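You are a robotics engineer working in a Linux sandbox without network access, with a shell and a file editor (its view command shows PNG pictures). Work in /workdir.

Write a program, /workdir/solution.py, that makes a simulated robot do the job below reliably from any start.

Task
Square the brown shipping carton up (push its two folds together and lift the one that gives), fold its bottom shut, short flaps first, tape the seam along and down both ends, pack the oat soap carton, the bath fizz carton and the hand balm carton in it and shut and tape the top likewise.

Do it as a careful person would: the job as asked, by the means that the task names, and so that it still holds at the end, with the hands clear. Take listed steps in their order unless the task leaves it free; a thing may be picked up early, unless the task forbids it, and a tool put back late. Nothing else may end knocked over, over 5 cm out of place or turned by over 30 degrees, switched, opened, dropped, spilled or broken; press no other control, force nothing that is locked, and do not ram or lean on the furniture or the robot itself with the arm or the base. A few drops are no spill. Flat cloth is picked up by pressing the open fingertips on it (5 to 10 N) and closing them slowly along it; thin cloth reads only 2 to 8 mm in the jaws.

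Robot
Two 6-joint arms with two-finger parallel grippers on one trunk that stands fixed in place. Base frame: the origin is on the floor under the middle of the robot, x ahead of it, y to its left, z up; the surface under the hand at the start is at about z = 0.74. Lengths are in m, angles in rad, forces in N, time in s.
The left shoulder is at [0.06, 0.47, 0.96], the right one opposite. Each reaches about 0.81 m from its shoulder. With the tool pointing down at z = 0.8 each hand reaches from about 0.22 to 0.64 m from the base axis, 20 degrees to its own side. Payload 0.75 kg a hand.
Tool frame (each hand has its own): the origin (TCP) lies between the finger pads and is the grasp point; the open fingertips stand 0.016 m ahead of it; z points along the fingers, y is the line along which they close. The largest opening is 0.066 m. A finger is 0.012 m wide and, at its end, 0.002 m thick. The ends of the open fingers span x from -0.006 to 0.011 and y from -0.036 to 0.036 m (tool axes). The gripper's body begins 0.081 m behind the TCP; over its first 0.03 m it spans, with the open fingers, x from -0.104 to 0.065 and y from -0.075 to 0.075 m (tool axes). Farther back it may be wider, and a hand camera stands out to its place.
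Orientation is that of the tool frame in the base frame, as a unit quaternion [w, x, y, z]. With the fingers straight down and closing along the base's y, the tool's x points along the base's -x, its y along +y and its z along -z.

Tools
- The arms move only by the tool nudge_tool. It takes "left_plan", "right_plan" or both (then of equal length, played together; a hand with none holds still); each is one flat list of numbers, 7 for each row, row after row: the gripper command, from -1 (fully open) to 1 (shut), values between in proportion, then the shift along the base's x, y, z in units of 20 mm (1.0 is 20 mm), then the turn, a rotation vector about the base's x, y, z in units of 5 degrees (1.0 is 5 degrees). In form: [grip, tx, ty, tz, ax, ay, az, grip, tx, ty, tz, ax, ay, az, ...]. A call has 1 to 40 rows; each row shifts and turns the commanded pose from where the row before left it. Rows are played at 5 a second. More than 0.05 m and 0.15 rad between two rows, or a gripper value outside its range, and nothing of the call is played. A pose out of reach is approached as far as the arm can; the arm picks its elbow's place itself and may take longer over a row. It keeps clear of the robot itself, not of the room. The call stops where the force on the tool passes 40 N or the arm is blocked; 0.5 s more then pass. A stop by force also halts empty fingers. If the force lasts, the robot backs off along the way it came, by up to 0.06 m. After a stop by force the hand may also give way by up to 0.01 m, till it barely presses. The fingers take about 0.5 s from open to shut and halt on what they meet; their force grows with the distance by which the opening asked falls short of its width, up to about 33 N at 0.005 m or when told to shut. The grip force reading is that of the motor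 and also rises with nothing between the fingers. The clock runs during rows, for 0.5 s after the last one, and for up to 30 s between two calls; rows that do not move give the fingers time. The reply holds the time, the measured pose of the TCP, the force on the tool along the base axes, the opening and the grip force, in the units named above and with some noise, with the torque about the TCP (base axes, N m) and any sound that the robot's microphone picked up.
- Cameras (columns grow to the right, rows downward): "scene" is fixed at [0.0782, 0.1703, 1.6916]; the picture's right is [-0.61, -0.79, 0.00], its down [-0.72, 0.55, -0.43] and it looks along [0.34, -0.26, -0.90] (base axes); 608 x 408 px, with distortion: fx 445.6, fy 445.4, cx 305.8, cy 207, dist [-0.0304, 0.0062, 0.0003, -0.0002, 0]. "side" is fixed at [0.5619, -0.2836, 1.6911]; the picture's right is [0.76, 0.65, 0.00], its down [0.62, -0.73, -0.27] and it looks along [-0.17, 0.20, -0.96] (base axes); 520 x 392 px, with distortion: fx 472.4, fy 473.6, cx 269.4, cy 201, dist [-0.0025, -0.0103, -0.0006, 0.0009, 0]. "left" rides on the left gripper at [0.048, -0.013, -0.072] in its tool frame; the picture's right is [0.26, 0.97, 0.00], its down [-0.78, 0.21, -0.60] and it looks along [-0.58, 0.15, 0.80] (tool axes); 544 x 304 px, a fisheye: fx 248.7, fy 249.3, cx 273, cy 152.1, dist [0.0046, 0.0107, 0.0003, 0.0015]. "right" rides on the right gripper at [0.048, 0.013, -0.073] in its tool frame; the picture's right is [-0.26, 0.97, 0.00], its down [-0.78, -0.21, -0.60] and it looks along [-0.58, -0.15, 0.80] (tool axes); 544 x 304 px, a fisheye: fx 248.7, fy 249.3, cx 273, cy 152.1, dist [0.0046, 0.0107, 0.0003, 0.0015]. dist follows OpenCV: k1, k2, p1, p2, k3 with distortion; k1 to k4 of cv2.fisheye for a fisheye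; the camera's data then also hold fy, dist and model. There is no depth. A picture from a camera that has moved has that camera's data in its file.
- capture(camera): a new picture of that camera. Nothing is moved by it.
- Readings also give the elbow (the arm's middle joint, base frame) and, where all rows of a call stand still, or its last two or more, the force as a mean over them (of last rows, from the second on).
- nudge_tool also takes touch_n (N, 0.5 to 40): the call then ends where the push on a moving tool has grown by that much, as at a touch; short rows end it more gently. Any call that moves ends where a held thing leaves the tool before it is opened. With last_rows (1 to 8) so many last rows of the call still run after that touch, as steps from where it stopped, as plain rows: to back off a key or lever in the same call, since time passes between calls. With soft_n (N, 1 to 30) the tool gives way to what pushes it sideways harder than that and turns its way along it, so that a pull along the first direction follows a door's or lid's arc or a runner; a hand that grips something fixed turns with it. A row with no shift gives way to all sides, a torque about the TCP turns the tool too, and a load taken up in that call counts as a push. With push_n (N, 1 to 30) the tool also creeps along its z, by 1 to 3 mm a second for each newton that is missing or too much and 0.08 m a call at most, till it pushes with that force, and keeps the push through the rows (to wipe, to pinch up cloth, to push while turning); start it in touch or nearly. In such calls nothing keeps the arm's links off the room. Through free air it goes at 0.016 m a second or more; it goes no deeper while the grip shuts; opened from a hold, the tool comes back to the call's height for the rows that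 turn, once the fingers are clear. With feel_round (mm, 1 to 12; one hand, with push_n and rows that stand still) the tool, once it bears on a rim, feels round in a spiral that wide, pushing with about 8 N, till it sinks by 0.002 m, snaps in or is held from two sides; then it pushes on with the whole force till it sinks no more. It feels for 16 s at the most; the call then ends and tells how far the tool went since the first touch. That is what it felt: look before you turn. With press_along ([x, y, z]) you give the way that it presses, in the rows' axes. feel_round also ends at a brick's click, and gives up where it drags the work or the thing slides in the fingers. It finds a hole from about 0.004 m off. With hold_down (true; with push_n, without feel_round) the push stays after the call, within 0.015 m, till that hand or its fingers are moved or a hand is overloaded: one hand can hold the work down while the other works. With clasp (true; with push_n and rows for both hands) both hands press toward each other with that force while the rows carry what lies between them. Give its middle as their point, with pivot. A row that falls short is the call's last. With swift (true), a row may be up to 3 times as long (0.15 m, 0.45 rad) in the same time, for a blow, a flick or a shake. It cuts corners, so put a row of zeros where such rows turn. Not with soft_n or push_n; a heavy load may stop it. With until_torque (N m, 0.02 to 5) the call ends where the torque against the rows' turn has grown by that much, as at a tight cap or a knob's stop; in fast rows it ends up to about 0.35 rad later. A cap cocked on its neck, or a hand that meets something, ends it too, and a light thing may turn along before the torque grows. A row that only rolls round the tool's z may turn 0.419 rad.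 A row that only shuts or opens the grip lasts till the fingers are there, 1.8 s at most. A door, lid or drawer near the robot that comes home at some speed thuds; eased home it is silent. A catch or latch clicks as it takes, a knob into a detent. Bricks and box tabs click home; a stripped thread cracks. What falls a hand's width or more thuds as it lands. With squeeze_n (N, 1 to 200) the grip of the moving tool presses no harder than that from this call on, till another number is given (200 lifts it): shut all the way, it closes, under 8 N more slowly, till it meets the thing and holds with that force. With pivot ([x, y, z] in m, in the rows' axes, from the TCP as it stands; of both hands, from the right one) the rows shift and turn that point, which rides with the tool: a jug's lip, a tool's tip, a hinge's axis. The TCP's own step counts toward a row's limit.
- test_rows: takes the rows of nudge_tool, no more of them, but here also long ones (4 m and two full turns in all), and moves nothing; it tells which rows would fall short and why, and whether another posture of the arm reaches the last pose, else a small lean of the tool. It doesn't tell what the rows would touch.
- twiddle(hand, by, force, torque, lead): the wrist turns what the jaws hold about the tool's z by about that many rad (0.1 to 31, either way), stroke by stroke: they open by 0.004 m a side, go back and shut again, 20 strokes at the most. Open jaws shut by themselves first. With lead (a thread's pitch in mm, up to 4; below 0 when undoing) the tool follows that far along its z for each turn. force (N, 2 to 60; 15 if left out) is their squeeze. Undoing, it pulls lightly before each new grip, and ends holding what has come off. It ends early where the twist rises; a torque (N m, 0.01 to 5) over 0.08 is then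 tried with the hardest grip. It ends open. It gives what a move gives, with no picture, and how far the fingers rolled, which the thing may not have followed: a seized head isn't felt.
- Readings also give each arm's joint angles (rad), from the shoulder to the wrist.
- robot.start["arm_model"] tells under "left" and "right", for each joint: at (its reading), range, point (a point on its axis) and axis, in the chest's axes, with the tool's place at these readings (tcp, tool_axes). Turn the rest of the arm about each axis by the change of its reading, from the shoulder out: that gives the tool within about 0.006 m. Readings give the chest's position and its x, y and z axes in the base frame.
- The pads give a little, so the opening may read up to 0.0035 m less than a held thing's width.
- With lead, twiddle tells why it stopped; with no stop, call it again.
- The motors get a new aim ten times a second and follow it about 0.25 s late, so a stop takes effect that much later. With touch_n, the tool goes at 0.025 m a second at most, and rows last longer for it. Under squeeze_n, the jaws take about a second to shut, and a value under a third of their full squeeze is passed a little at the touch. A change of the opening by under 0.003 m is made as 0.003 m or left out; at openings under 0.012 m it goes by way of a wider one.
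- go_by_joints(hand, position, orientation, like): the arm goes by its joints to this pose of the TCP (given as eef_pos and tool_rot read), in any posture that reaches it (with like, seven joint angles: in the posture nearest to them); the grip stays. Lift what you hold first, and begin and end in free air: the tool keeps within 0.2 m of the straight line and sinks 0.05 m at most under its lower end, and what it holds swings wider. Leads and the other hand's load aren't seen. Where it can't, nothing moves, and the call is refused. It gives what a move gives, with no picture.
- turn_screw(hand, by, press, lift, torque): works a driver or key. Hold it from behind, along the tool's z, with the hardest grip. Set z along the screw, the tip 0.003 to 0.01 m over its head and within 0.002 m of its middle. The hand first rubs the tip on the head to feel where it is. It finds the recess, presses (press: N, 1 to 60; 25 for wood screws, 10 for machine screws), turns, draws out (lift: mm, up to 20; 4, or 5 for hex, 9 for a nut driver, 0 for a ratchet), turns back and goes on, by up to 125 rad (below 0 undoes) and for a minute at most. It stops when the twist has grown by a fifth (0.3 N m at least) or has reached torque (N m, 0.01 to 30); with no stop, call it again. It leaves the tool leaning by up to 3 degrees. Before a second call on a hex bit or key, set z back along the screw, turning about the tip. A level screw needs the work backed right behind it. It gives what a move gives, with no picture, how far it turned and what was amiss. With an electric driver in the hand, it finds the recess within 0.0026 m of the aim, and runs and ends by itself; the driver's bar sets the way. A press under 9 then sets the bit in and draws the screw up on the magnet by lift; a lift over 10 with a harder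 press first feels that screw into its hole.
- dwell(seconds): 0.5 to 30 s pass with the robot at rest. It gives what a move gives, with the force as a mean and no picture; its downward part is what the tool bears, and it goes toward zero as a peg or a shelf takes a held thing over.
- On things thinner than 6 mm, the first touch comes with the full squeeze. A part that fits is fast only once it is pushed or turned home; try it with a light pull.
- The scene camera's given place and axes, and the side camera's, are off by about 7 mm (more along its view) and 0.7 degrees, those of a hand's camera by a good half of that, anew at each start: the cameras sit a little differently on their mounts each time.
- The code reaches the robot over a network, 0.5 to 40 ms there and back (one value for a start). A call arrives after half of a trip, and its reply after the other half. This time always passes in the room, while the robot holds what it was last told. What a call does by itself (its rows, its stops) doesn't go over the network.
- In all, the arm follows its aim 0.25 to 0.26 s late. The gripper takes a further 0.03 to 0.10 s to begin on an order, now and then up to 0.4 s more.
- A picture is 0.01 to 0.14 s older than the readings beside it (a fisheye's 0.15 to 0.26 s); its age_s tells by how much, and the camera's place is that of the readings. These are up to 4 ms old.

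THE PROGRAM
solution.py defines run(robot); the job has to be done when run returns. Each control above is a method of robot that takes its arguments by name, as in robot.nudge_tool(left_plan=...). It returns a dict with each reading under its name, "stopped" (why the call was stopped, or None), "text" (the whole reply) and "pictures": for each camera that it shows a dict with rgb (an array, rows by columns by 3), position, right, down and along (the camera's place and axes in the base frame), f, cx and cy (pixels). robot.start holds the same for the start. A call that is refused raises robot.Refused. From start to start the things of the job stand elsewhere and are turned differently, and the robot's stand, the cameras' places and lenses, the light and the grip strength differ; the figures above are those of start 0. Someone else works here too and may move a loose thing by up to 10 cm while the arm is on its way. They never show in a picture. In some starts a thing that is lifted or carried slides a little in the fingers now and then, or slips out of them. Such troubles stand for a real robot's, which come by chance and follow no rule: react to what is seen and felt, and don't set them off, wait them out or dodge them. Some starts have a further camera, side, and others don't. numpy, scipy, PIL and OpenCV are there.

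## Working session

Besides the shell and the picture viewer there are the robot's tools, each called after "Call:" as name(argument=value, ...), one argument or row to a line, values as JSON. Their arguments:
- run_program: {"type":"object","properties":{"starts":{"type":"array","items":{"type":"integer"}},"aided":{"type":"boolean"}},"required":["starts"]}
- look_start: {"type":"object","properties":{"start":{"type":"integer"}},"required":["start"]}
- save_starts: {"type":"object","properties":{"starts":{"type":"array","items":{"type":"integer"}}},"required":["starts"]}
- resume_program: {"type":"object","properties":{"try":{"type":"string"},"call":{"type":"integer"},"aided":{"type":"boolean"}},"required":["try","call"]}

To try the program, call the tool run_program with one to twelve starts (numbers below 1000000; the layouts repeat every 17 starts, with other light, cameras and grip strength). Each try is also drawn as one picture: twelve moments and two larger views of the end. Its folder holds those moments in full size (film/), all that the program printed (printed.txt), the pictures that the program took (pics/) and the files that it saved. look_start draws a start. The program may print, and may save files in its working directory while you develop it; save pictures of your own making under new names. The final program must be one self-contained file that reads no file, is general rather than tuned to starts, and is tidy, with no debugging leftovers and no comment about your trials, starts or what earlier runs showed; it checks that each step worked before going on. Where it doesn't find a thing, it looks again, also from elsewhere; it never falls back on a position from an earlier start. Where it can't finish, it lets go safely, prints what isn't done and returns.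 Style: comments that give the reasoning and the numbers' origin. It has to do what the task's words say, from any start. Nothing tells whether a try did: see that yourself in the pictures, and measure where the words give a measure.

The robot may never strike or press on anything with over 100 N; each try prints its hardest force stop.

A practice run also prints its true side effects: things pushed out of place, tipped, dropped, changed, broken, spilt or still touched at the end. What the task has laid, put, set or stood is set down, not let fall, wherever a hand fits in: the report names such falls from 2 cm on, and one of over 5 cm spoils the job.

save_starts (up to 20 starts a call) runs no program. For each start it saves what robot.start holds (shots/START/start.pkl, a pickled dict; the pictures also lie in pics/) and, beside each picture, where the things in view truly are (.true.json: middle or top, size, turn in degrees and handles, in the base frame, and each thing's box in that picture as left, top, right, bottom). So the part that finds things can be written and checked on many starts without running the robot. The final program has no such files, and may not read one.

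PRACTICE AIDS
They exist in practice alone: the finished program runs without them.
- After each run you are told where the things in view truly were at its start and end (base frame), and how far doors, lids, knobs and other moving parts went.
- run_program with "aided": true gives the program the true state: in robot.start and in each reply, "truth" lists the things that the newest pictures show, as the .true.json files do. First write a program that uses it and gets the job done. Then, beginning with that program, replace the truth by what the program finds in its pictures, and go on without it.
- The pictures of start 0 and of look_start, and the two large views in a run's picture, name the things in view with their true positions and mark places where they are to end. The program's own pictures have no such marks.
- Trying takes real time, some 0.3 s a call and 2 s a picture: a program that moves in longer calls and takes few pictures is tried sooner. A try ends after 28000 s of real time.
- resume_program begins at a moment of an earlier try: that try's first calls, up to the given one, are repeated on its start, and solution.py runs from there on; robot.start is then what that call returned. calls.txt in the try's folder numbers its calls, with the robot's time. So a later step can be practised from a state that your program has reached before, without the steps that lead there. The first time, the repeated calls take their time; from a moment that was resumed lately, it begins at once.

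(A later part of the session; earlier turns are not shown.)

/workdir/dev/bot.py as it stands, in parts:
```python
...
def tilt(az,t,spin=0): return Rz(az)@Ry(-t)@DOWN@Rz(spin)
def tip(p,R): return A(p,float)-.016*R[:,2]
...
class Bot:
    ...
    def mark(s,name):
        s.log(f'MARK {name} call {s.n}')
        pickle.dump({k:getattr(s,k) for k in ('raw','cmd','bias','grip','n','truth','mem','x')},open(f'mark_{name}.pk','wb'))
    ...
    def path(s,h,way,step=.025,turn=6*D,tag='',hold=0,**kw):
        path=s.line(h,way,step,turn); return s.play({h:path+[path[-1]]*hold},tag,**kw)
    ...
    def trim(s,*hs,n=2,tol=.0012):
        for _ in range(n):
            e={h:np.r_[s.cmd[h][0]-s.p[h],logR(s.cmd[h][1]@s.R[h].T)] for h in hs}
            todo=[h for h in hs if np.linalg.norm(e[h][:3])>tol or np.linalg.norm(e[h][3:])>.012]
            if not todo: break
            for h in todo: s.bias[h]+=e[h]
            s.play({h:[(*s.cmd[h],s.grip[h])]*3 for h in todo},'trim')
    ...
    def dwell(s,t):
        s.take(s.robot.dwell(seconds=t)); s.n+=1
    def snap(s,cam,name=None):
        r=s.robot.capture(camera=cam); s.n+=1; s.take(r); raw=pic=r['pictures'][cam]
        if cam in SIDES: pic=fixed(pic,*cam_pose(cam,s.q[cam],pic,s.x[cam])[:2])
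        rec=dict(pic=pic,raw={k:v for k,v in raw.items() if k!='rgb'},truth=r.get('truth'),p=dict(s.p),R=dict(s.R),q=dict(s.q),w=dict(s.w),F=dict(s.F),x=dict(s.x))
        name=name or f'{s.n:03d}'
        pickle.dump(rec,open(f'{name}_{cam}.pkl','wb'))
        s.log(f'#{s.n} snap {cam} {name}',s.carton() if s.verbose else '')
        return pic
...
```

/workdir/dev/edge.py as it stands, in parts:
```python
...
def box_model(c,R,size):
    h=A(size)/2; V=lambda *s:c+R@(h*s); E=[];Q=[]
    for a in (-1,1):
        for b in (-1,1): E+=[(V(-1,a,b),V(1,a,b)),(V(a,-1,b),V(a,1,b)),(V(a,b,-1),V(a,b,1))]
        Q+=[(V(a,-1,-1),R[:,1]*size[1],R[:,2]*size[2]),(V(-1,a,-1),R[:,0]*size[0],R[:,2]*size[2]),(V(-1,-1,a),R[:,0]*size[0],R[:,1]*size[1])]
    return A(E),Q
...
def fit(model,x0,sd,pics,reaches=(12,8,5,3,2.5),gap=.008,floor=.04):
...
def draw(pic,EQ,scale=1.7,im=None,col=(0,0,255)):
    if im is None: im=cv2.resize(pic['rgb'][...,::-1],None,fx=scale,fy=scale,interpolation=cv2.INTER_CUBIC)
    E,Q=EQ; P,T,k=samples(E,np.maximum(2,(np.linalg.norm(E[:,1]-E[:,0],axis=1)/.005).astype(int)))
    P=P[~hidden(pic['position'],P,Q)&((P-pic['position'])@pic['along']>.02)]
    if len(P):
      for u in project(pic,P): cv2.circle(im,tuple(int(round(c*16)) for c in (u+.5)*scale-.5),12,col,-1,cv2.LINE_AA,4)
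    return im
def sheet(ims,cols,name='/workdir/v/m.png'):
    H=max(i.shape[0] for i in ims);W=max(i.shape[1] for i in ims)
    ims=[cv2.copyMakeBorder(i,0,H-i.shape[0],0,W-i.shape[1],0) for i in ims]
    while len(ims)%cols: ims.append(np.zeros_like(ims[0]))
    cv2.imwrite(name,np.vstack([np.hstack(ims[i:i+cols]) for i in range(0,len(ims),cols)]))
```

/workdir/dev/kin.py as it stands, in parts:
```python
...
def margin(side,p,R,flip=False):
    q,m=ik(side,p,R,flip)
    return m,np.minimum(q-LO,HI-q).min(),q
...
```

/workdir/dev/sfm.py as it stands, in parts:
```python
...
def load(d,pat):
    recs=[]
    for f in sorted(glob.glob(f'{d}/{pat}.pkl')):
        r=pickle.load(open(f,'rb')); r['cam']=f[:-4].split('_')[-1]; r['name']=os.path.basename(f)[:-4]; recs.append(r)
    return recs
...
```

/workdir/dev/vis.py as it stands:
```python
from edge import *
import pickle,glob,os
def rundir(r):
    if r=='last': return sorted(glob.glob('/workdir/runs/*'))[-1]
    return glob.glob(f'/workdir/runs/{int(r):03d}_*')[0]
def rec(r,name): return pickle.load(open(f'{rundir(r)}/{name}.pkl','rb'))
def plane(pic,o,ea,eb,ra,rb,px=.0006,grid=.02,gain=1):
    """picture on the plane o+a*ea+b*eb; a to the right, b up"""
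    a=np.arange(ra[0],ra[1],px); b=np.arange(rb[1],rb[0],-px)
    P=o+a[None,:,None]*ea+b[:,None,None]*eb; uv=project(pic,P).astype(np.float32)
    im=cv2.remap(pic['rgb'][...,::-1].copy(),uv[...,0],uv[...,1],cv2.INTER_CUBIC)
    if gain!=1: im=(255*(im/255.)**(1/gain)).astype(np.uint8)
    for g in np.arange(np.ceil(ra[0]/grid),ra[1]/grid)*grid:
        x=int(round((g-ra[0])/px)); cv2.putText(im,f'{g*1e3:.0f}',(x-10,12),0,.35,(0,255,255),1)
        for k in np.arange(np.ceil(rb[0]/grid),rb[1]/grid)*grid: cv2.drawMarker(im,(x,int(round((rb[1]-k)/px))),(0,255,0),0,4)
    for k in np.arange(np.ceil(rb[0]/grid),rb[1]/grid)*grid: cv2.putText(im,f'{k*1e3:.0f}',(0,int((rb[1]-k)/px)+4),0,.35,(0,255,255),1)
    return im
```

View /workdir/v/m.png

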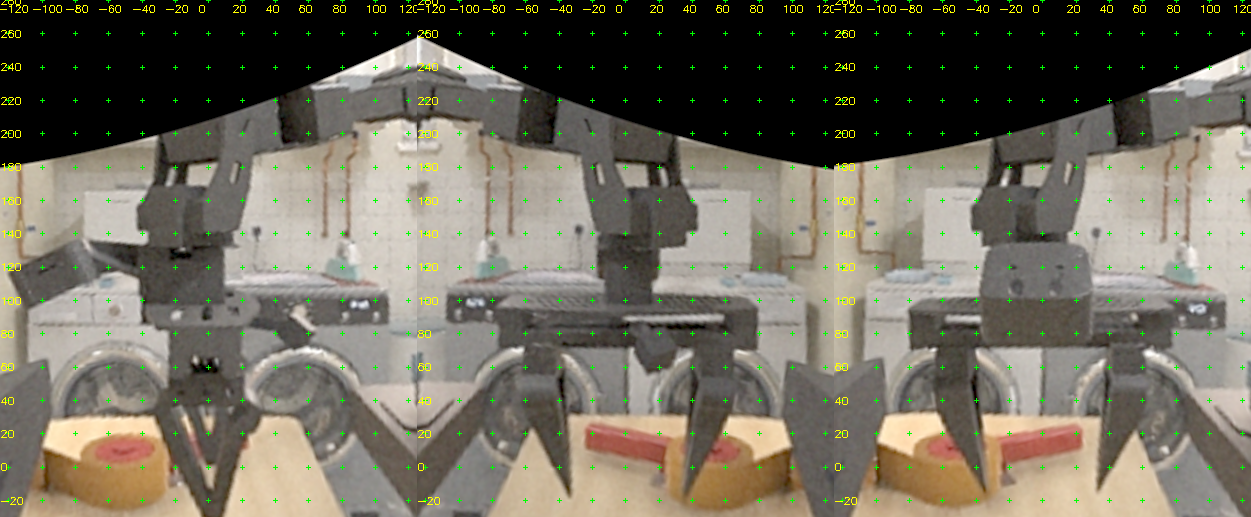

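```bash
cd /workdir
cat > /tmp/a.py <<'E'
import sys; sys.path.insert(0,'/workdir/dev')
from vis import *
pics=[rec(13,f'g{k}_right')['pic'] for k in range(6)]
lit=np.percentile([p['rgb'].max(-1) for p in pics],80,axis=0)>95
for p in pics: p['free']=cv2.erode(lit.astype(np.uint8),np.ones((7,7),np.uint8))
o=A([.464,-.5,.74]); Rg=Rz(25*D)
def circ(c,r,z,n=24):
    a=np.linspace(0,2*np.pi,n+1); P=A([c[0]+r*np.cos(a),c[1]+r*np.sin(a),z+0*a]).T@Rg.T+o; return list(zip(P[:-1],P[1:]))
def model(x):
    E,Q=box_model(o+Rg@x[:3],Rg@Rz(x[6]),x[3:6]); E=list(E)
    E+=circ(x[7:9],x[9],x[11])+circ(x[7:9],x[10],x[11])+circ(x[12:14],x[14],x[15],10)
    return A(E),Q
x0=A([-.093,-.018,.029,.12,.02,.026,0, .03,.008,.054,.038,.053, .14,-.045,.012,.056])
sd=A([.01,.005,.004,.02,.004,.006,.1, .01,.01,.003,.003,.004, .01,.01,.002,.004])
x,hit,n,s=fit(model,x0,sd,pics,reaches=(20,14,10,8,5,3,2.5))
np.set_printoptions(precision=1,suppress=True); print(x*1e3,hit,n,s*1e3)
ims=[plane(pics[1],o+.055*Z,Rg[:,0],Rg[:,1],(.04,.18),(-.09,.05),px=.0003,grid=.01,gain=1.5),plane(pics[0],o+.042*Z,Rg[:,0],Rg[:,1],(-.17,.05),(-.09,.07),px=.0004,gain=1.2)]
ims+=[draw(pics[k],model(x),1.) for k in (0,1,3,5)]
sheet(ims,2)
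E
python /tmp/a.py
```

```text
[-88.3 -22.1  28.  110.8  18.9  27.6  14.1  34.4   6.5  46.3  46.2  51.3
 148.7 -52.2  11.7  53.4] 0.6889204545454546 704 [0.5 0.1 0.2 1.  0.3 0.5 4.8 0.1 0.2 0.2 0.2 0.2 0.3 0.3 0.2 0.3]
```

View /workdir/v/m.png

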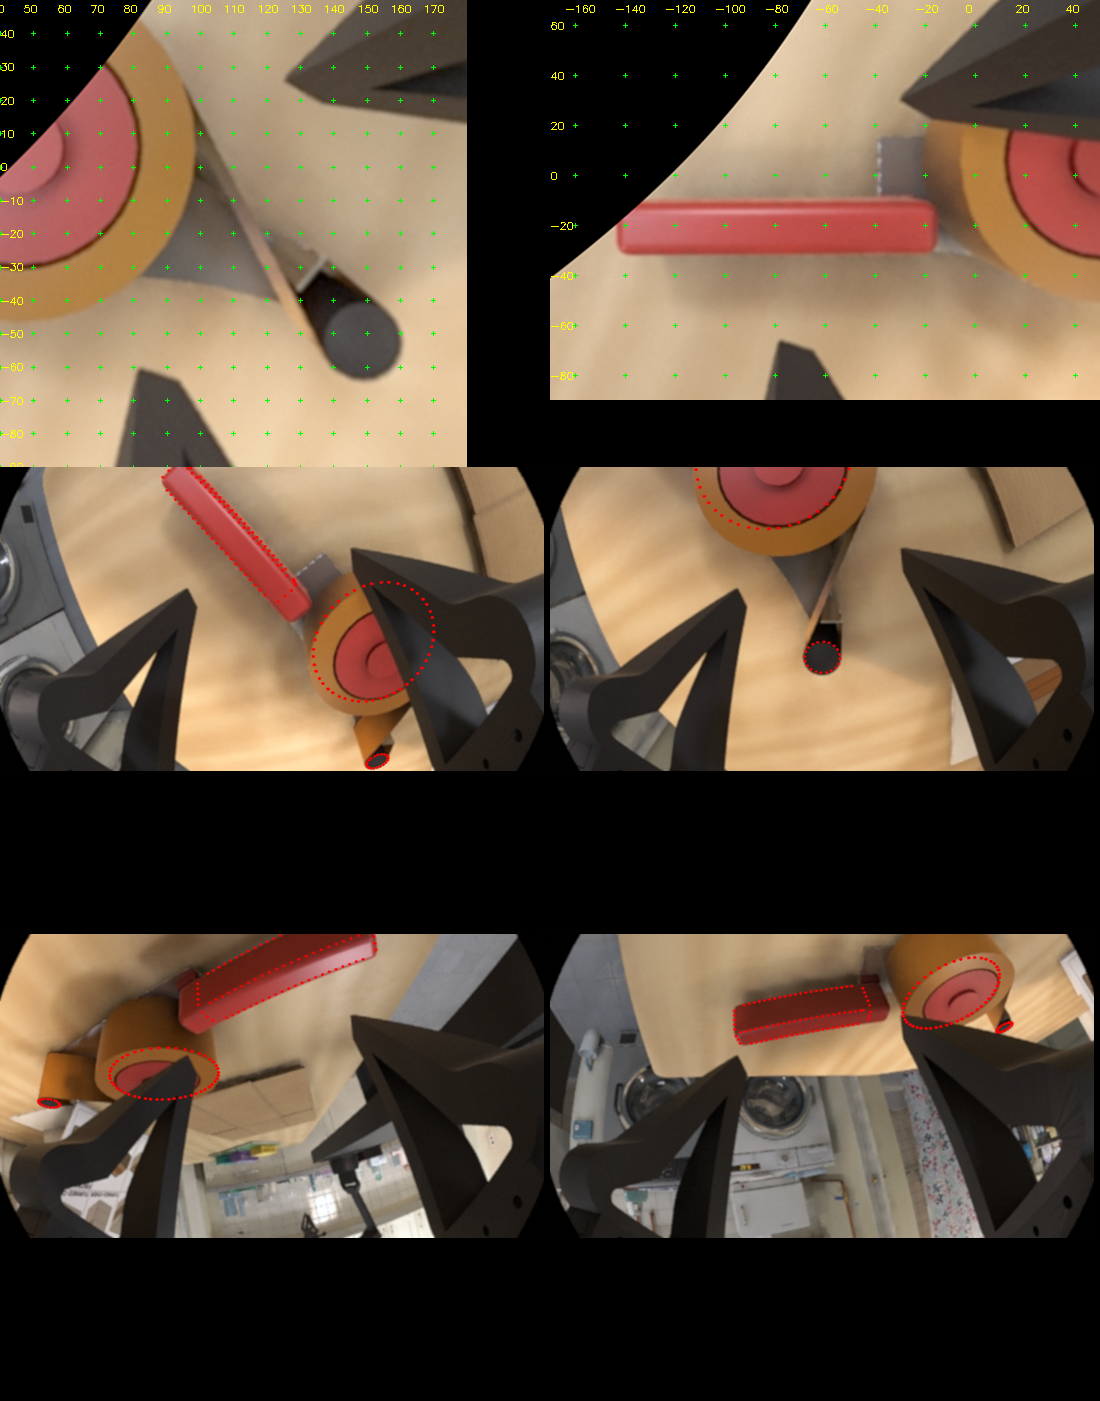

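```bash
cd /workdir; sed -i 's/^x0=.*/x0=A([-.079,-.022,.028,.128,.019,.028,0, .046,.007,.053,.0375,.053, .149,-.052,.012,.054])/; s/reaches=(20,14,10,8,5,3,2.5)/reaches=(8,5,3,2.5)/' /tmp/a.py; sed -i '/^ims/d; /^sheet/d' /tmp/a.py; cat >> /tmp/a.py <<'E'
ims=[draw(pics[k],model(x),1.) for k in (3,5)]
for k in (0,1):
    ims.append(plane(rec(14,f'p{k}_left')['pic'],A([0,0,.84]),-Y,X,(-.5,.5),(-.15,.4),px=.0018,grid=.05,gain=1.6))
sheet(ims,2)
E
python /tmp/a.py
```

```text
[-79.5 -21.9  28.1 128.2  18.8  27.8  16.5  44.    6.3  54.   36.6  52.6
 148.7 -52.3  11.7  53.4] 0.9349593495934959 738 [0.3 0.1 0.2 0.6 0.3 0.4 3.7 0.1 0.1 0.1 0.1 0.1 0.3 0.3 0.2 0.3]
```

View /workdir/v/m.png

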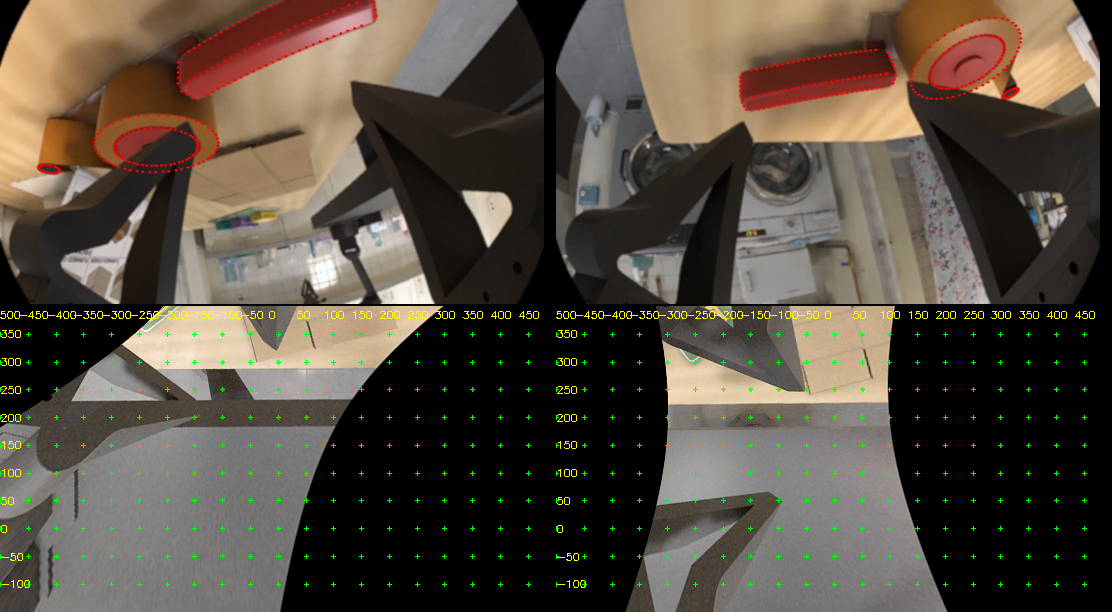

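```bash
cd /workdir
cat > dev/gun.py <<'E'
from bot import *
def grasp(beta=25*D,x=-.175):
    R=A([[-np.cos(beta),0,np.sin(beta)],[0,1,0],[-np.sin(beta),0,-np.cos(beta)]])
    return tip([x,.030,-.016],R),R
def upright(s,lam):
    x=-Z*np.cos(lam)-s*np.sin(lam); y=-s*np.cos(lam)+Z*np.sin(lam); return np.column_stack([x,y,np.cross(x,y)])
def tool(o,Rg,gr): return o+Rg@gr[0],Rg@gr[1]
def gun_at(b,gr):
    Rg=b.R['right']@gr[1].T; return b.p['right']-Rg@gr[0],Rg
E
cat > /tmp/a.py <<'E'
import sys; sys.path.insert(0,'/workdir/dev')
from gun import *
gr=grasp()
for o,lam in (([.52,-.15,.87],-15),([.52,-.15,.94],0),([.4,-.15,.94],10),([.27,-.15,.94],40),([.27,-.15,.80],50),([.25,-.25,.80],50),([.25,-.05,.80],50),([.55,-.05,.94],0)):
    p,R=tool(A(o),upright(-X,lam*D),gr)
    print(o,lam,p,[ (round(m,3),(q/D).round()) for m,j,q in (margin('right',p,R),margin('right',p,R,True))])
p,R=tool(A([.62,-.48,.768]),Rz(25*D),gr); print(margin('right',p,R))
E
python /tmp/a.py
```

```text
[0.52, -0.15, 0.87] -15 [ 0.596  -0.1485  1.0378] [(np.float64(0.009), array([ 14.,  54.,  31.,  65.,  86., 115.])), (np.float64(0.009), array([  14.,   54.,   31., -115.,  -86.,  -65.]))]
[0.52, -0.15, 0.94] 0 [ 0.55   -0.1485  1.1218] [(np.float64(0.04), array([ 16.,  32.,  53.,  63.,  78., 101.])), (np.float64(0.04), array([  16.,   32.,   53., -117.,  -78.,  -79.]))]
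[0.4, -0.15, 0.94] 10 [ 0.398  -0.1485  1.1242] [(np.float64(0.175), array([ 23.,  -0., 101.,  67.,  60.,  81.])), (np.float64(0.175), array([  23.,   -0.,  101., -113.,  -60.,  -99.]))]
[0.27, -0.15, 0.94] 40 [ 0.1761 -0.1485  1.0985] [(np.float64(0.351), array([ 66., -38., 142.,  50.,   9.,  85.])), (np.float64(0.351), array([  66.,  -38.,  142., -130.,   -9.,  -95.]))]
[0.27, -0.15, 0.8] 50 [ 0.15   -0.1485  0.9398] [(np.float64(0.459), array([  80.,   -8.,  163., -168.,   49.,  -58.])), (np.float64(0.459), array([ 80.,  -8., 163.,  12., -49., 122.]))]
[0.25, -0.25, 0.8] 50 [ 0.13   -0.2485  0.9398] [(np.float64(0.553), array([  83.,  -40.,  181., -160.,   37.,  -65.])), (np.float64(0.553), array([ 83., -40., 181.,  20., -37., 115.]))]
[0.25, -0.05, 0.8] 50 [ 0.13   -0.0485  0.9398] [(np.float64(0.363), array([  89.,    6.,  144., -155.,   46.,  -66.])), (np.float64(0.363), array([ 89.,   6., 144.,  25., -46., 114.]))]
[0.55, -0.05, 0.94] 0 [ 0.58   -0.0485  1.1218] [(np.float64(-0.018), array([ 25.,  56.,  11.,  57.,  79., 122.])), (np.float64(-0.018), array([  25.,   56.,   11., -123.,  -79.,  -58.]))]
(np.float64(0.2851136031853233), np.float64(0.8060582491387164), array([-0.3021,  0.4156,  2.2218,  1.0473,  0.3347, -1.712 ]))
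```

```bash
cd /workdir; cat > solution.py <<'E'
import sys; sys.path.insert(0,'/workdir/dev')
from gun import *
def run(robot):
    b=Bot(robot,np.load('/workdir/dev/calT8.npy'))
    gr=grasp(); Rg=Rz(25.5*D); o=A([.464,-.5,.768])+Rz(25*D)@A([.1487,-.0523,0])
    def gunlog():
        t=b.truth['red tape gun']; oo,RR=gun_at(b,gr); b.log('  gun',t['centre'],t['yaw'],t['tilt'],t.get('handles'),'pred',oo+RR@A([-.1487,.0523,0]),oo+RR@A([-.242,.035,0]))
    p,R=tool(o,Rg,gr)
    b.go('left',[.3,.3,1.05],DOWN,-1)
    b.go('right',p-.12*R[:,2]+.05*Z,R,G(.05)); b.go('right',p-.05*R[:,2],hold=2); b.trim('right'); b.snap('right','a')
    b.go('right',p,step=.012,hold=2); b.trim('right'); b.snap('right','b'); b.dwell(1); b.log(b.F['right'])
    b.go('right',g=1,hold=4); b.log(b.r['right_grasp_force']); b.snap('right','c'); gunlog()
    b.mark('grip')
    b.go('right',p+.08*Z,step=.008,hold=3); b.snap('right','d'); b.snap('scene','d'); gunlog()
    s=Rz(150*D)@X
    b.go('right',p+A([0,0,.2]),step=.015,hold=1)
    b.go('right',*tool(A([.45,-.2,.85]),upright(s,10*D),gr),step=.015,turn=4*D,hold=3); b.trim('right'); b.snap('right','e'); b.snap('scene','e'); gunlog()
    b.mark('up')
E
```

```text
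(no output)
```

Call:
run_program(
  starts=[8],
  aided=true,
)

```text
start 8: the program ran to its end; ended at 34 s after 22 calls; force stops 0; side effects: ct gun is still touched; picture: runs/015_start8/film.png
truly, at the start (base frame, m): brown shipping carton middle [0.401, -0.083, 0.742], turned -76.0 degrees; oat soap carton middle [0.41, 0.243, 0.764], turned -52.0 degrees; brown shipping carton inside top [0.358, -0.094, 0.818], turned -76.0 degrees; bath fizz carton middle [0.484, 0.281, 0.768], turned -52.0 degrees; hand balm carton middle [0.545, 0.334, 0.765], turned -52.0 degrees; green work board middle [0.48, 0.284, 0.744], turned -52.0 degrees; brown shipping carton left bottom flap middle [0.31, -0.069, 0.748], turned to 0.0 degrees (shut 90.0, open 0.0); brown shipping carton front bottom flap middle [0.315, -0.104, 0.742], turned to 0.0 degrees (shut 90.0, open 0.0); brown shipping carton left wall middle [0.392, -0.049, 0.748], turned to 2.0 degrees (shut 90.0, open 0.0); brown shipping carton left top flap middle [0.475, -0.028, 0.748], turned to 0.0 degrees (shut 90.0, open 0.0); brown shipping carton back bottom flap middle [0.351, -0.25, 0.751], turned to 0.0 degrees (shut 90.0, open 0.0); brown shipping carton front top flap middle [0.487, -0.062, 0.742], turned to 0.0 degrees (shut 90.0, open 0.0); brown shipping carton back wall middle [0.437, -0.228, 0.751], turned to 178.0 degrees (shut 90.0, open 0.0); brown shipping carton right bottom flap middle [0.363, -0.283, 0.744], turned to -0.0 degrees (shut 90.0, open 0.0); brown shipping carton right wall middle [0.446, -0.263, 0.744], turned to 2.0 degrees (shut 90.0, open 0.0); brown shipping carton back top flap middle [0.523, -0.207, 0.751], turned to 0.0 degrees (shut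 90.0, open 0.0)
truly, at the end (base frame, m): brown shipping carton middle [0.401, -0.083, 0.742], turned -76.0 degrees; oat soap carton middle [0.41, 0.243, 0.764], turned -52.0 degrees; brown shipping carton inside top [0.358, -0.094, 0.818], turned -76.0 degrees; bath fizz carton middle [0.484, 0.281, 0.768], turned -52.0 degrees; hand balm carton middle [0.545, 0.334, 0.765], turned -52.0 degrees; red tape gun middle [0.469, -0.201, 0.997], turned 25.0 degrees; brown shipping carton back wall middle [0.437, -0.228, 0.751], turned to 178.0 degrees (shut 90.0, open 0.0); brown shipping carton back top flap middle [0.523, -0.207, 0.751], turned to 0.0 degrees (shut 90.0, open 0.0); brown shipping carton right wall middle [0.446, -0.263, 0.744], turned to 2.0 degrees (shut 90.0, open 0.0); brown shipping carton back bottom flap middle [0.351, -0.25, 0.751], turned to 0.0 degrees (shut 90.0, open 0.0); brown shipping carton right top flap middle [0.528, -0.242, 0.744], turned to -0.0 degrees (shut 90.0, open 0.0); brown shipping carton right bottom flap middle [0.363, -0.283, 0.744], turned to -0.0 degrees (shut 90.0, open 0.0); brown shipping carton front top flap middle [0.487, -0.062, 0.742], turned to 0.0 degrees (shut 90.0, open 0.0); brown shipping carton left wall middle [0.392, -0.049, 0.748], turned to 2.0 degrees (shut 90.0, open 0.0); brown shipping carton front bottom flap middle [0.315, -0.104, 0.742], turned to 0.0 degrees (shut 90.0, open 0.0); brown shipping carton left top flap middle [0.475, -0.028, 0.748], turned to 0.0 degrees (shut 90.0, open 0.0)
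truly, parts that move: brown shipping carton left bottom flap turns from 90 (shut) to 0 (open) degrees: 0 at the start, 0 to 0 on the way, 0 at the end; brown shipping carton front bottom flap turns from 90 (shut) to 0 (open) degrees: 0 at the start, 0 to 0 on the way, 0 at the end; brown shipping carton left wall turns from 90 (shut) to 0 (open) degrees: 2 at the start, 2 to 2 on the way, 2 at the end; brown shipping carton left top flap turns from 90 (shut) to 0 (open) degrees: 0 at the start, 0 to 0 on the way, 0 at the end; brown shipping carton back bottom flap turns from 90 (shut) to 0 (open) degrees: 0 at the start, 0 to 0 on the way, 0 at the end; brown shipping carton front top flap turns from 90 (shut) to 0 (open) degrees: 0 at the start, 0 to 0 on the way, 0 at the end; brown shipping carton back wall turns from 90 (shut) to 0 (open) degrees: 178 at the start, 178 to 178 on the way, 178 at the end; brown shipping carton right bottom flap turns from 90 (shut) to 0 (open) degrees: -0 at the start, -0 to -0 on the way, -0 at the end
```

```bash
cd /workdir; W=200 ./lg | sed 's/ C\[.*gun/ gun/'; python mont.py last '*' 3 .7
```

```text
#1  t2 l[0.303 0.297 1.053] e[3 -3 3][-0 -0 0] F[2 -1 0] w66 
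#2  t6 r[0.392 -0.556 0.928] e[-7 1 3][1 1 0] F[-2 1 1] w50 
#3  t8 r[0.423 -0.546 0.819] e[-2 -1 7][1 0 0] F[0 -0 1] w50 
#4 trim t10 r[0.426 -0.545 0.811] e[1 0 -0][0 -0 -0] F[1 0 1] w50 
#5 snap right a gun[0.464, -0.5, 0.769] y25 t0
#6  t12 r[0.439 -0.534 0.763] e[-5 1 -3][1 1 -0] F[-2 0 1] w50 
#7 trim t13 r[0.444 -0.536 0.765] e[0 0 -1][-0 0 -0] F[-2 1 1] w50 
#8 trim t14 r[0.445 -0.536 0.765] e[1 -0 -1][-0 0 -0] F[-0 -0 -0] w50 
#9 snap right b gun[0.464, -0.5, 0.769] y25 t0
[-0.37 -0.02 -0.3 ]
#11  t17 r[0.446 -0.536 0.766] e[3 0 -1][-0 -0 0] F[-0 0 1] w22 
29.8
#12 snap right c gun[0.466, -0.503, 0.769] y26 t0
  gun [0.466, -0.503, 0.769] 26.0 0 [[0.389, -0.559, 0.769]] pred [ 0.4666 -0.5012  0.7672] [ 0.39   -0.5572  0.7673]
MARK grip call 12
#13  t20 r[0.440 -0.533 0.834] e[-4 2 -12][0 1 1] F[-0 1 -6] w22 
#14 snap right d gun[0.461, -0.499, 0.826] y26 t16
#15 snap scene d gun[0.461, -0.499, 0.826] y26 t16
  gun [0.461, -0.499, 0.826] 26.0 16 [[0.388, -0.554, 0.852]] pred [ 0.46   -0.4986  0.8355] [ 0.3841 -0.5555  0.837 ]
#16  t23 r[0.444 -0.536 0.951] e[-0 0 -16][0 2 0] F[-0 -0 -7] w22 
#17  t31 r[0.456 -0.199 1.023] e[7 -1 -11][-3 0 -1] F[3 1 -4] w22 
#18  t32 r[0.456 -0.199 1.023] e[7 -1 -11][-3 0 -1] F[2 1 -4] w22 
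#19 trim t33 r[0.450 -0.196 1.031] e[1 1 -3][-0 1 -0] F[3 2 -5] w22 
#20 trim t34 r[0.448 -0.198 1.035] e[-1 0 1][-0 -0 0] F[3 1 -4] w22 
#21 snap right e gun[0.469, -0.201, 0.997] y25 t104
#22 snap scene e gun[0.469, -0.201, 0.997] y25 t104
  gun [0.469, -0.201, 0.997] 25.0 104 [[0.429, -0.205, 1.083]] pred [ 0.4711 -0.2126  1.0061] [ 0.4422 -0.196   1.0949]
MARK up call 22
```

View /workdir/v/m.png

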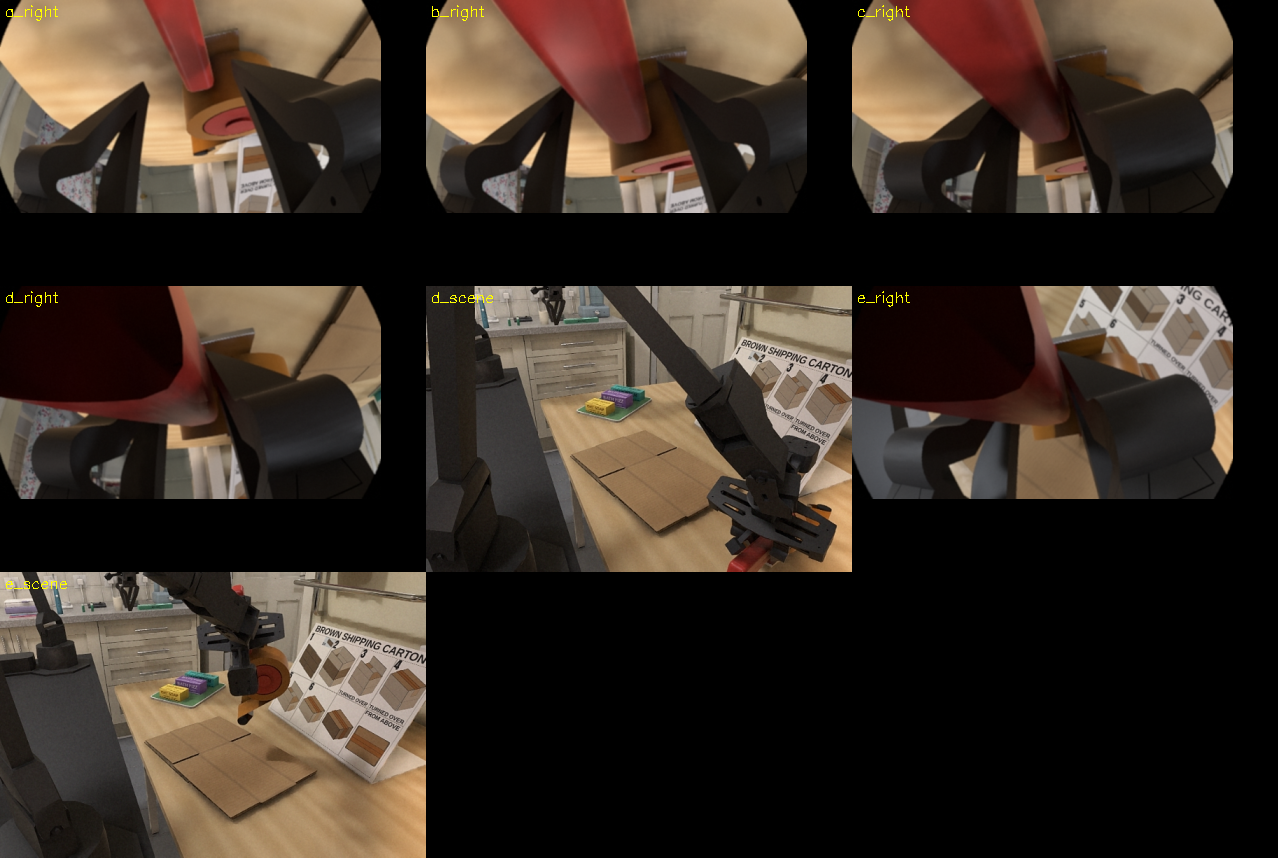

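```bash
cd /workdir
cat >> dev/gun.py <<'E'
def drooped(gr,a=15*D):
    c=A([-.186,.03,0]); Q=Ry(-a); return c+Q@(gr[0]-c),Q@gr[1]
E
cat > solution.py <<'E'
import sys; sys.path.insert(0,'/workdir/dev')
from gun import *
def run(robot):
    b=Bot(robot,None,'/workdir/runs/015_start8/mark_up.pk')
    gr=drooped(grasp())
    def gunlog():
        t=b.truth['red tape gun']; oo,RR=gun_at(b,gr); b.log('  nose',oo,'err c',(A(t['centre'])-(oo+RR@A([-.1487,.0523,0])))*1e3,'h',(A(t['handles'][0])-(oo+RR@A([-.242,.035,0])))*1e3,t['tilt'],[k for k in b.truth if 'ape' in k or 'trip' in k])
    gunlog()
    yaw=-76*D; o=A([.401,-.083,.74]); eu=Rz(yaw)@X; ev=Rz(yaw)@Y
    P=lambda u,v,z:o+u*eu+v*ev+z*Z
    RL=tilt(yaw,40*D)
    b.go('left',tip(P(0,0,.06),RL),RL,-1); b.go('left',tip(P(0,0,0),RL),step=.004,touch_n=4); b.go('left',b.cmd['left'][0]-.003*Z,hold=1)
    s=Rz(165*D)@X; a=P(.18,.08,.012+.012); Rg=upright(s,15*D)
    b.go('right',*tool(a+.03*Z,Rg,gr),step=.015,hold=2); b.trim('right'); b.snap('left','a'); gunlog()
    b.go('right',*tool(a-.015*Z,Rg,gr),step=.003,touch_n=4); b.snap('left','b'); gunlog()
    b.mark('touch')
    p0=b.cmd['right'][0]-.003*Z
    for k in range(1,6):
        b.go('right',p0+s*.03*k,step=.006,hold=1); b.snap('left',f'c{k}'); gunlog()
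    b.snap('scene','c')
    b.mark('laid')
E
```

```text
(no output)
```

Call:
resume_program(
  try="015_start8",
  call=22,
  aided=true,
)

```text
start 8: the program ran to its end; ended at 59 s after 19 calls; force stops 0; side effects: carton left is still touched; ct gun is still touched; picture: runs/016_start8/film.png
truly, at the start (base frame, m): brown shipping carton middle [0.401, -0.083, 0.742], turned -76.0 degrees; oat soap carton middle [0.41, 0.243, 0.764], turned -52.0 degrees; brown shipping carton inside top [0.358, -0.094, 0.818], turned -76.0 degrees; bath fizz carton middle [0.484, 0.281, 0.768], turned -52.0 degrees; hand balm carton middle [0.545, 0.334, 0.765], turned -52.0 degrees; green work board middle [0.48, 0.284, 0.744], turned -52.0 degrees; brown shipping carton left bottom flap middle [0.31, -0.069, 0.748], turned to 0.0 degrees (shut 90.0, open 0.0); brown shipping carton front bottom flap middle [0.315, -0.104, 0.742], turned to 0.0 degrees (shut 90.0, open 0.0); brown shipping carton left wall middle [0.392, -0.049, 0.748], turned to 2.0 degrees (shut 90.0, open 0.0); brown shipping carton left top flap middle [0.475, -0.028, 0.748], turned to 0.0 degrees (shut 90.0, open 0.0); brown shipping carton back bottom flap middle [0.351, -0.25, 0.751], turned to 0.0 degrees (shut 90.0, open 0.0); brown shipping carton front top flap middle [0.487, -0.062, 0.742], turned to 0.0 degrees (shut 90.0, open 0.0); brown shipping carton back wall middle [0.437, -0.228, 0.751], turned to 178.0 degrees (shut 90.0, open 0.0); brown shipping carton right bottom flap middle [0.363, -0.283, 0.744], turned to -0.0 degrees (shut 90.0, open 0.0); brown shipping carton right wall middle [0.446, -0.263, 0.744], turned to 2.0 degrees (shut 90.0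, open 0.0); brown shipping carton back top flap middle [0.523, -0.207, 0.751], turned to 0.0 degrees (shut 90.0, open 0.0)
truly, at the end (base frame, m): oat soap carton middle [0.41, 0.243, 0.764], turned -52.0 degrees; brown shipping carton inside top [0.358, -0.095, 0.819], turned -76.0 degrees; bath fizz carton middle [0.484, 0.281, 0.768], turned -52.0 degrees; hand balm carton middle [0.545, 0.334, 0.765], turned -52.0 degrees; brown shipping carton left wall middle [0.393, -0.05, 0.749], turned to 2.0 degrees (shut 90.0, open 0.0); red tape gun middle [0.39, -0.201, 0.915], turned -14.0 degrees; brown shipping carton left bottom flap middle [0.311, -0.07, 0.749], turned to 0.0 degrees (shut 90.0, open 0.0); brown shipping carton front bottom flap middle [0.315, -0.105, 0.742], turned to 0.0 degrees (shut 90.0, open 0.0); brown shipping carton left top flap middle [0.476, -0.03, 0.749], turned to 0.0 degrees (shut 90.0, open 0.0); brown shipping carton front top flap middle [0.488, -0.063, 0.742], turned to 0.0 degrees (shut 90.0, open 0.0); brown shipping carton back wall middle [0.437, -0.23, 0.751], turned to 178.0 degrees (shut 90.0, open 0.0); brown shipping carton back bottom flap middle [0.351, -0.251, 0.751], turned to 0.0 degrees (shut 90.0, open 0.0); brown shipping carton back top flap middle [0.524, -0.208, 0.75], turned to 0.5 degrees (shut 90.0, open 0.0); brown shipping carton right wall middle [0.446, -0.264, 0.744], turned to 2.0 degrees (shut 90.0, open 0.0); brown shipping carton right bottom flap middle [0.363, -0.284, 0.744], turned to -0.0 degrees (shut 90.0, open 0.0); brown shipping carton right top flap middle [0.528, -0.243, 0.744], turned to -0.1 degrees (shut 90.0, open 0.0)
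truly, parts that move: brown shipping carton left bottom flap turns from 90 (shut) to 0 (open) degrees: 0 at the start, 0 to 0 on the way, 0 at the end; brown shipping carton front bottom flap turns from 90 (shut) to 0 (open) degrees: 0 at the start, 0 to 0 on the way, 0 at the end; brown shipping carton left wall turns from 90 (shut) to 0 (open) degrees: 2 at the start, 2 to 2 on the way, 2 at the end; brown shipping carton left top flap turns from 90 (shut) to 0 (open) degrees: 0 at the start, 0 to 0 on the way, 0 at the end; brown shipping carton back bottom flap turns from 90 (shut) to 0 (open) degrees: 0 at the start, 0 to 0 on the way, 0 at the end; brown shipping carton front top flap turns from 90 (shut) to 0 (open) degrees: 0 at the start, 0 to 0 on the way, 0 at the end; brown shipping carton back wall turns from 90 (shut) to 0 (open) degrees: 178 at the start, 178 to 178 on the way, 178 at the end; brown shipping carton right bottom flap turns from 90 (shut) to 0 (open) degrees: -0 at the start, -0 to -0 on the way, -0 at the end
```

```bash
cd /workdir; W=200 ./lg | sed 's/ y-.*gun/ gun/'; python mont.py last '*' 3 .7
```

```text
  nose [ 0.4722 -0.1577  0.8566] err c [ -6.9456   3.1408 -10.2281] h [-6.5021  3.7168 -9.9461] 104 ['red tape gun']
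#23  t39 l[0.397 -0.066 0.810] e[-2 7 -2][0 1 -0] F[-2 2 1] w66 
#24  t42 l[0.396 -0.069 0.768] e[0 0 0][0 0 0] F[1 -1 2] w66 row 14 (left hand): F changed by as much as was a
#25  t43 l[0.395 -0.069 0.768] e[-0 0 3][0 -0 0] F[-1 -0 3] w66 
#26  t45 r[0.498 -0.235 0.971] e[-6 -1 -6][-1 1 -0] F[-3 -1 -4] w22 
#27 trim t46 r[0.505 -0.233 0.977] e[-0 0 -0][0 0 0] F[-3 -0 -4] w22 
#28 snap left a bB0 bT0 bW178 fB0 fT0 lB0 lT0 lW2 rB-0 rT-0 rW2 gun[0.526, -0.243, 0.94] y-18 t89
  nose [ 0.5214 -0.238   0.7937] err c [ -7.4254  -1.9289 -10.8599] h [ -7.1556  -0.4793 -10.5964] 89 ['red tape gun']
#29  t50 r[0.509 -0.230 0.950] e[0 0 0][0 0 0] F[1 1 3] w22 row 15 (right hand): F changed by as much as was 
#30 snap left b bB0 bT0 bW178 fB0 fT0 lB0 lT0 lW2 rB-0 rT-0 rW2 gun[0.531, -0.24, 0.914] y-14 t90
  nose [ 0.5306 -0.2334  0.7671] err c [ -7.8026  -2.0413 -10.4729] h [ -7.4232  -0.5483 -10.3348] 90 ['red tape gun']
MARK touch call 30
#31  t52 r[0.485 -0.226 0.950] e[4 -3 3][-0 -0 0] F[4 0 3] w22 
#32 snap left c1 bB0 bT0 bW178 fB0 fT0 lB0 lT0 lW2 rB-0 rT-0 rW2 gun[0.507, -0.235, 0.914] y-14 t90
  nose [ 0.5075 -0.229   0.7672] err c [ -7.4084  -1.7589 -10.6546] h [ -7.3027  -0.3144 -10.1531] 90 ['red tape gun']
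#33  t54 r[0.456 -0.218 0.950] e[4 -3 3][-0 -0 -0] F[3 1 2] w22 
#34 snap left c2 bB0 bT0 bW178 fB0 fT0 lB0 lT0 lW2 rB-0 rT-0 rW2 gun[0.478, -0.226, 0.914] y-14 t90
  nose [ 0.4781 -0.221   0.7673] err c [ -7.2022  -0.5464 -10.6658] h [ -7.2837   0.6655 -10.2307] 90 ['red tape gun']
#35  t55 r[0.425 -0.210 0.950] e[3 -3 3][-0 -0 -0] F[3 1 1] w22 
#36 snap left c3 bB0 bT0 bW178 fB0 fT0 lB0 lT0 lW2 rB-0 rT-0 rW2 gun[0.448, -0.218, 0.914] y-14 t90
  nose [ 0.4476 -0.2131  0.7675] err c [ -7.0603  -0.3366 -10.8557] h [ -6.337    0.9559 -10.5262] 90 ['red tape gun']
#37  t57 r[0.397 -0.202 0.950] e[3 -3 3][-0 -0 -0] F[3 1 1] w22 
#38 snap left c4 bB0 bT0 bW178 fB0 fT0 lB0 lT0 lW2 rB-0 rT-0 rW2 gun[0.42, -0.21, 0.915] y-14 t90
  nose [ 0.4195 -0.2057  0.7677] err c [ -6.4101  -0.0969 -10.1095] h [ -6.3572   0.9961 -10.5938] 90 ['red tape gun']
#39  t59 r[0.367 -0.193 0.950] e[3 -2 4][-0 -1 -0] F[3 2 1] w22 
#40 snap left c5 bB0 bT0 bW178 fB0 fT0 lB0 lT0 lW2 rB-0 rT-0 rW2 gun[0.39, -0.201, 0.915] y-14 t90
  nose [ 0.3907 -0.197   0.7679] err c [ -6.9589   0.1009 -10.3947] h [ -6.5678   1.2353 -10.7146] 90 ['red tape gun']
#41 snap scene c bB0 bT0 bW178 fB0 fT0 lB0 lT0 lW2 rB-0 rT-0 rW2 gun[0.39, -0.201, 0.915] y-14 t90
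MARK laid call 41
```

View /workdir/v/m.png

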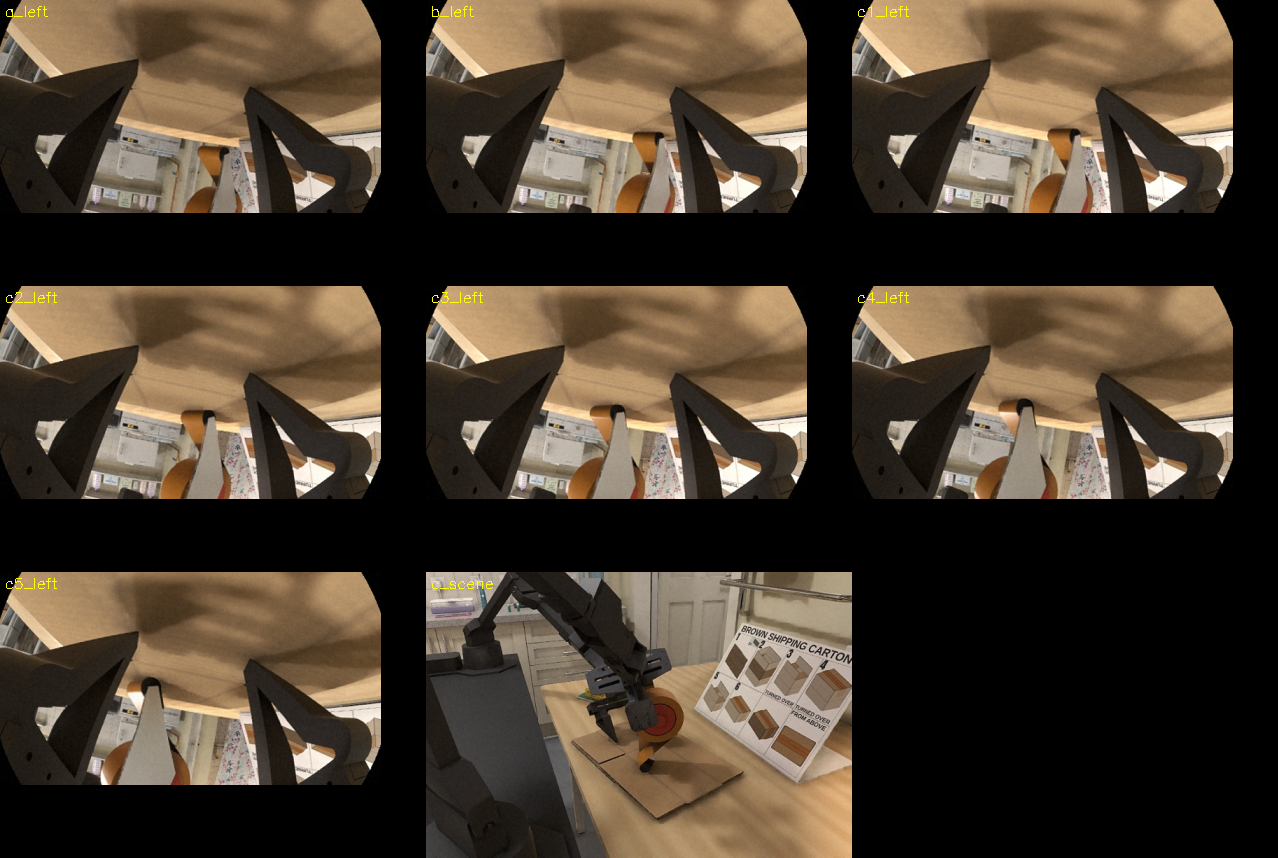

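```bash
cd /workdir; cat > /tmp/a.py <<'E'
import sys; sys.path.insert(0,'/workdir/dev')
from vis import *
def crop(r,n,x0,y0,x1,y1,s,flip=False):
    im=rec(r,n)['pic']['rgb'][y0:y1,x0:x1,::-1]
    if flip: im=im[::-1,::-1]
    return cv2.resize(im,None,fx=s,fy=s,interpolation=cv2.INTER_CUBIC)
sheet([crop(16,'b_left',250,160,380,290,3,True),crop(16,'c4_left',180,130,310,260,3,True),crop(16,'c_scene',250,200,380,330,3)],3)
E
python /tmp/a.py
```

```text
(no output)
```

View /workdir/v/m.png

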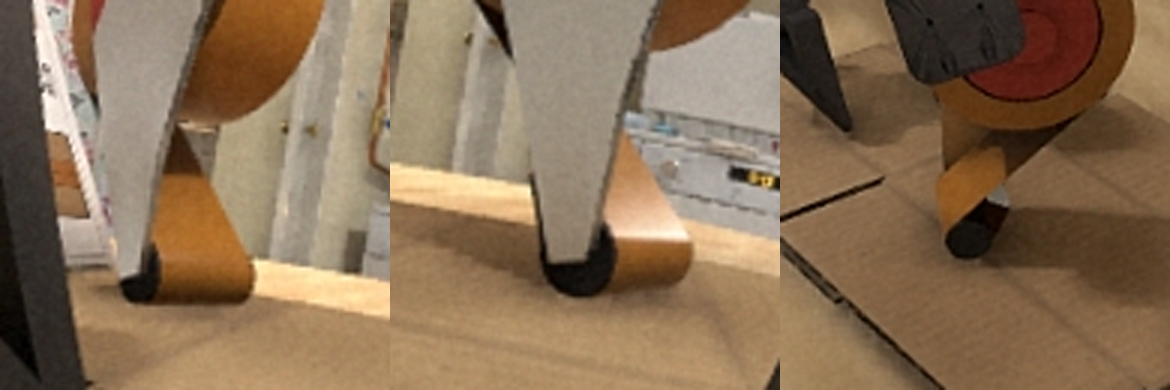

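```bash
cd /workdir; cat > solution.py <<'E'
import sys; sys.path.insert(0,'/workdir/dev')
from gun import *
def run(robot):
    b=Bot(robot,None,'/workdir/runs/016_start8/mark_touch.pk'); b.verbose=False
    gr=drooped(grasp())
    def gunlog():
        t=b.truth['red tape gun']; oo,RR=gun_at(b,gr); b.log('  nose',oo,'err c',(A(t['centre'])-(oo+RR@A([-.140,.050,0])))*1e3,'h',(A(t['handles'][0])-(oo+RR@A([-.234,.033,0])))*1e3,t['tilt'],[k for k in b.truth if 'ape' in k or 'trip' in k])
    yaw=-76*D; o=A([.401,-.083,.74]); eu=Rz(yaw)@X; ev=Rz(yaw)@Y
    P=lambda u,v,z:o+u*eu+v*ev+z*Z
    s=Rz(165*D)@X
    for k,(lam,deep,d) in enumerate(((15,.006,1),(45,.003,1),(-25,.002,1),(15,.002,-1))):
        a=P(.17,.03*d,.026); Rg=upright(s,lam*D)
        b.go('right',b.cmd['right'][0]+.04*Z,step=.01)
        b.go('right',*tool(a+.03*Z,Rg,gr),step=.015,turn=4*D,hold=2); b.trim('right')
        b.go('right',*tool(a-.025*Z,Rg,gr),step=.003,touch_n=4)
        b.go('right',b.cmd['right'][0]-deep*Z,hold=6); gunlog()
        b.go('right',b.cmd['right'][0]+s*.07*d,step=.004,hold=1); b.snap('scene',f'c{k}'); gunlog()
E
```

```text
(no output)
```

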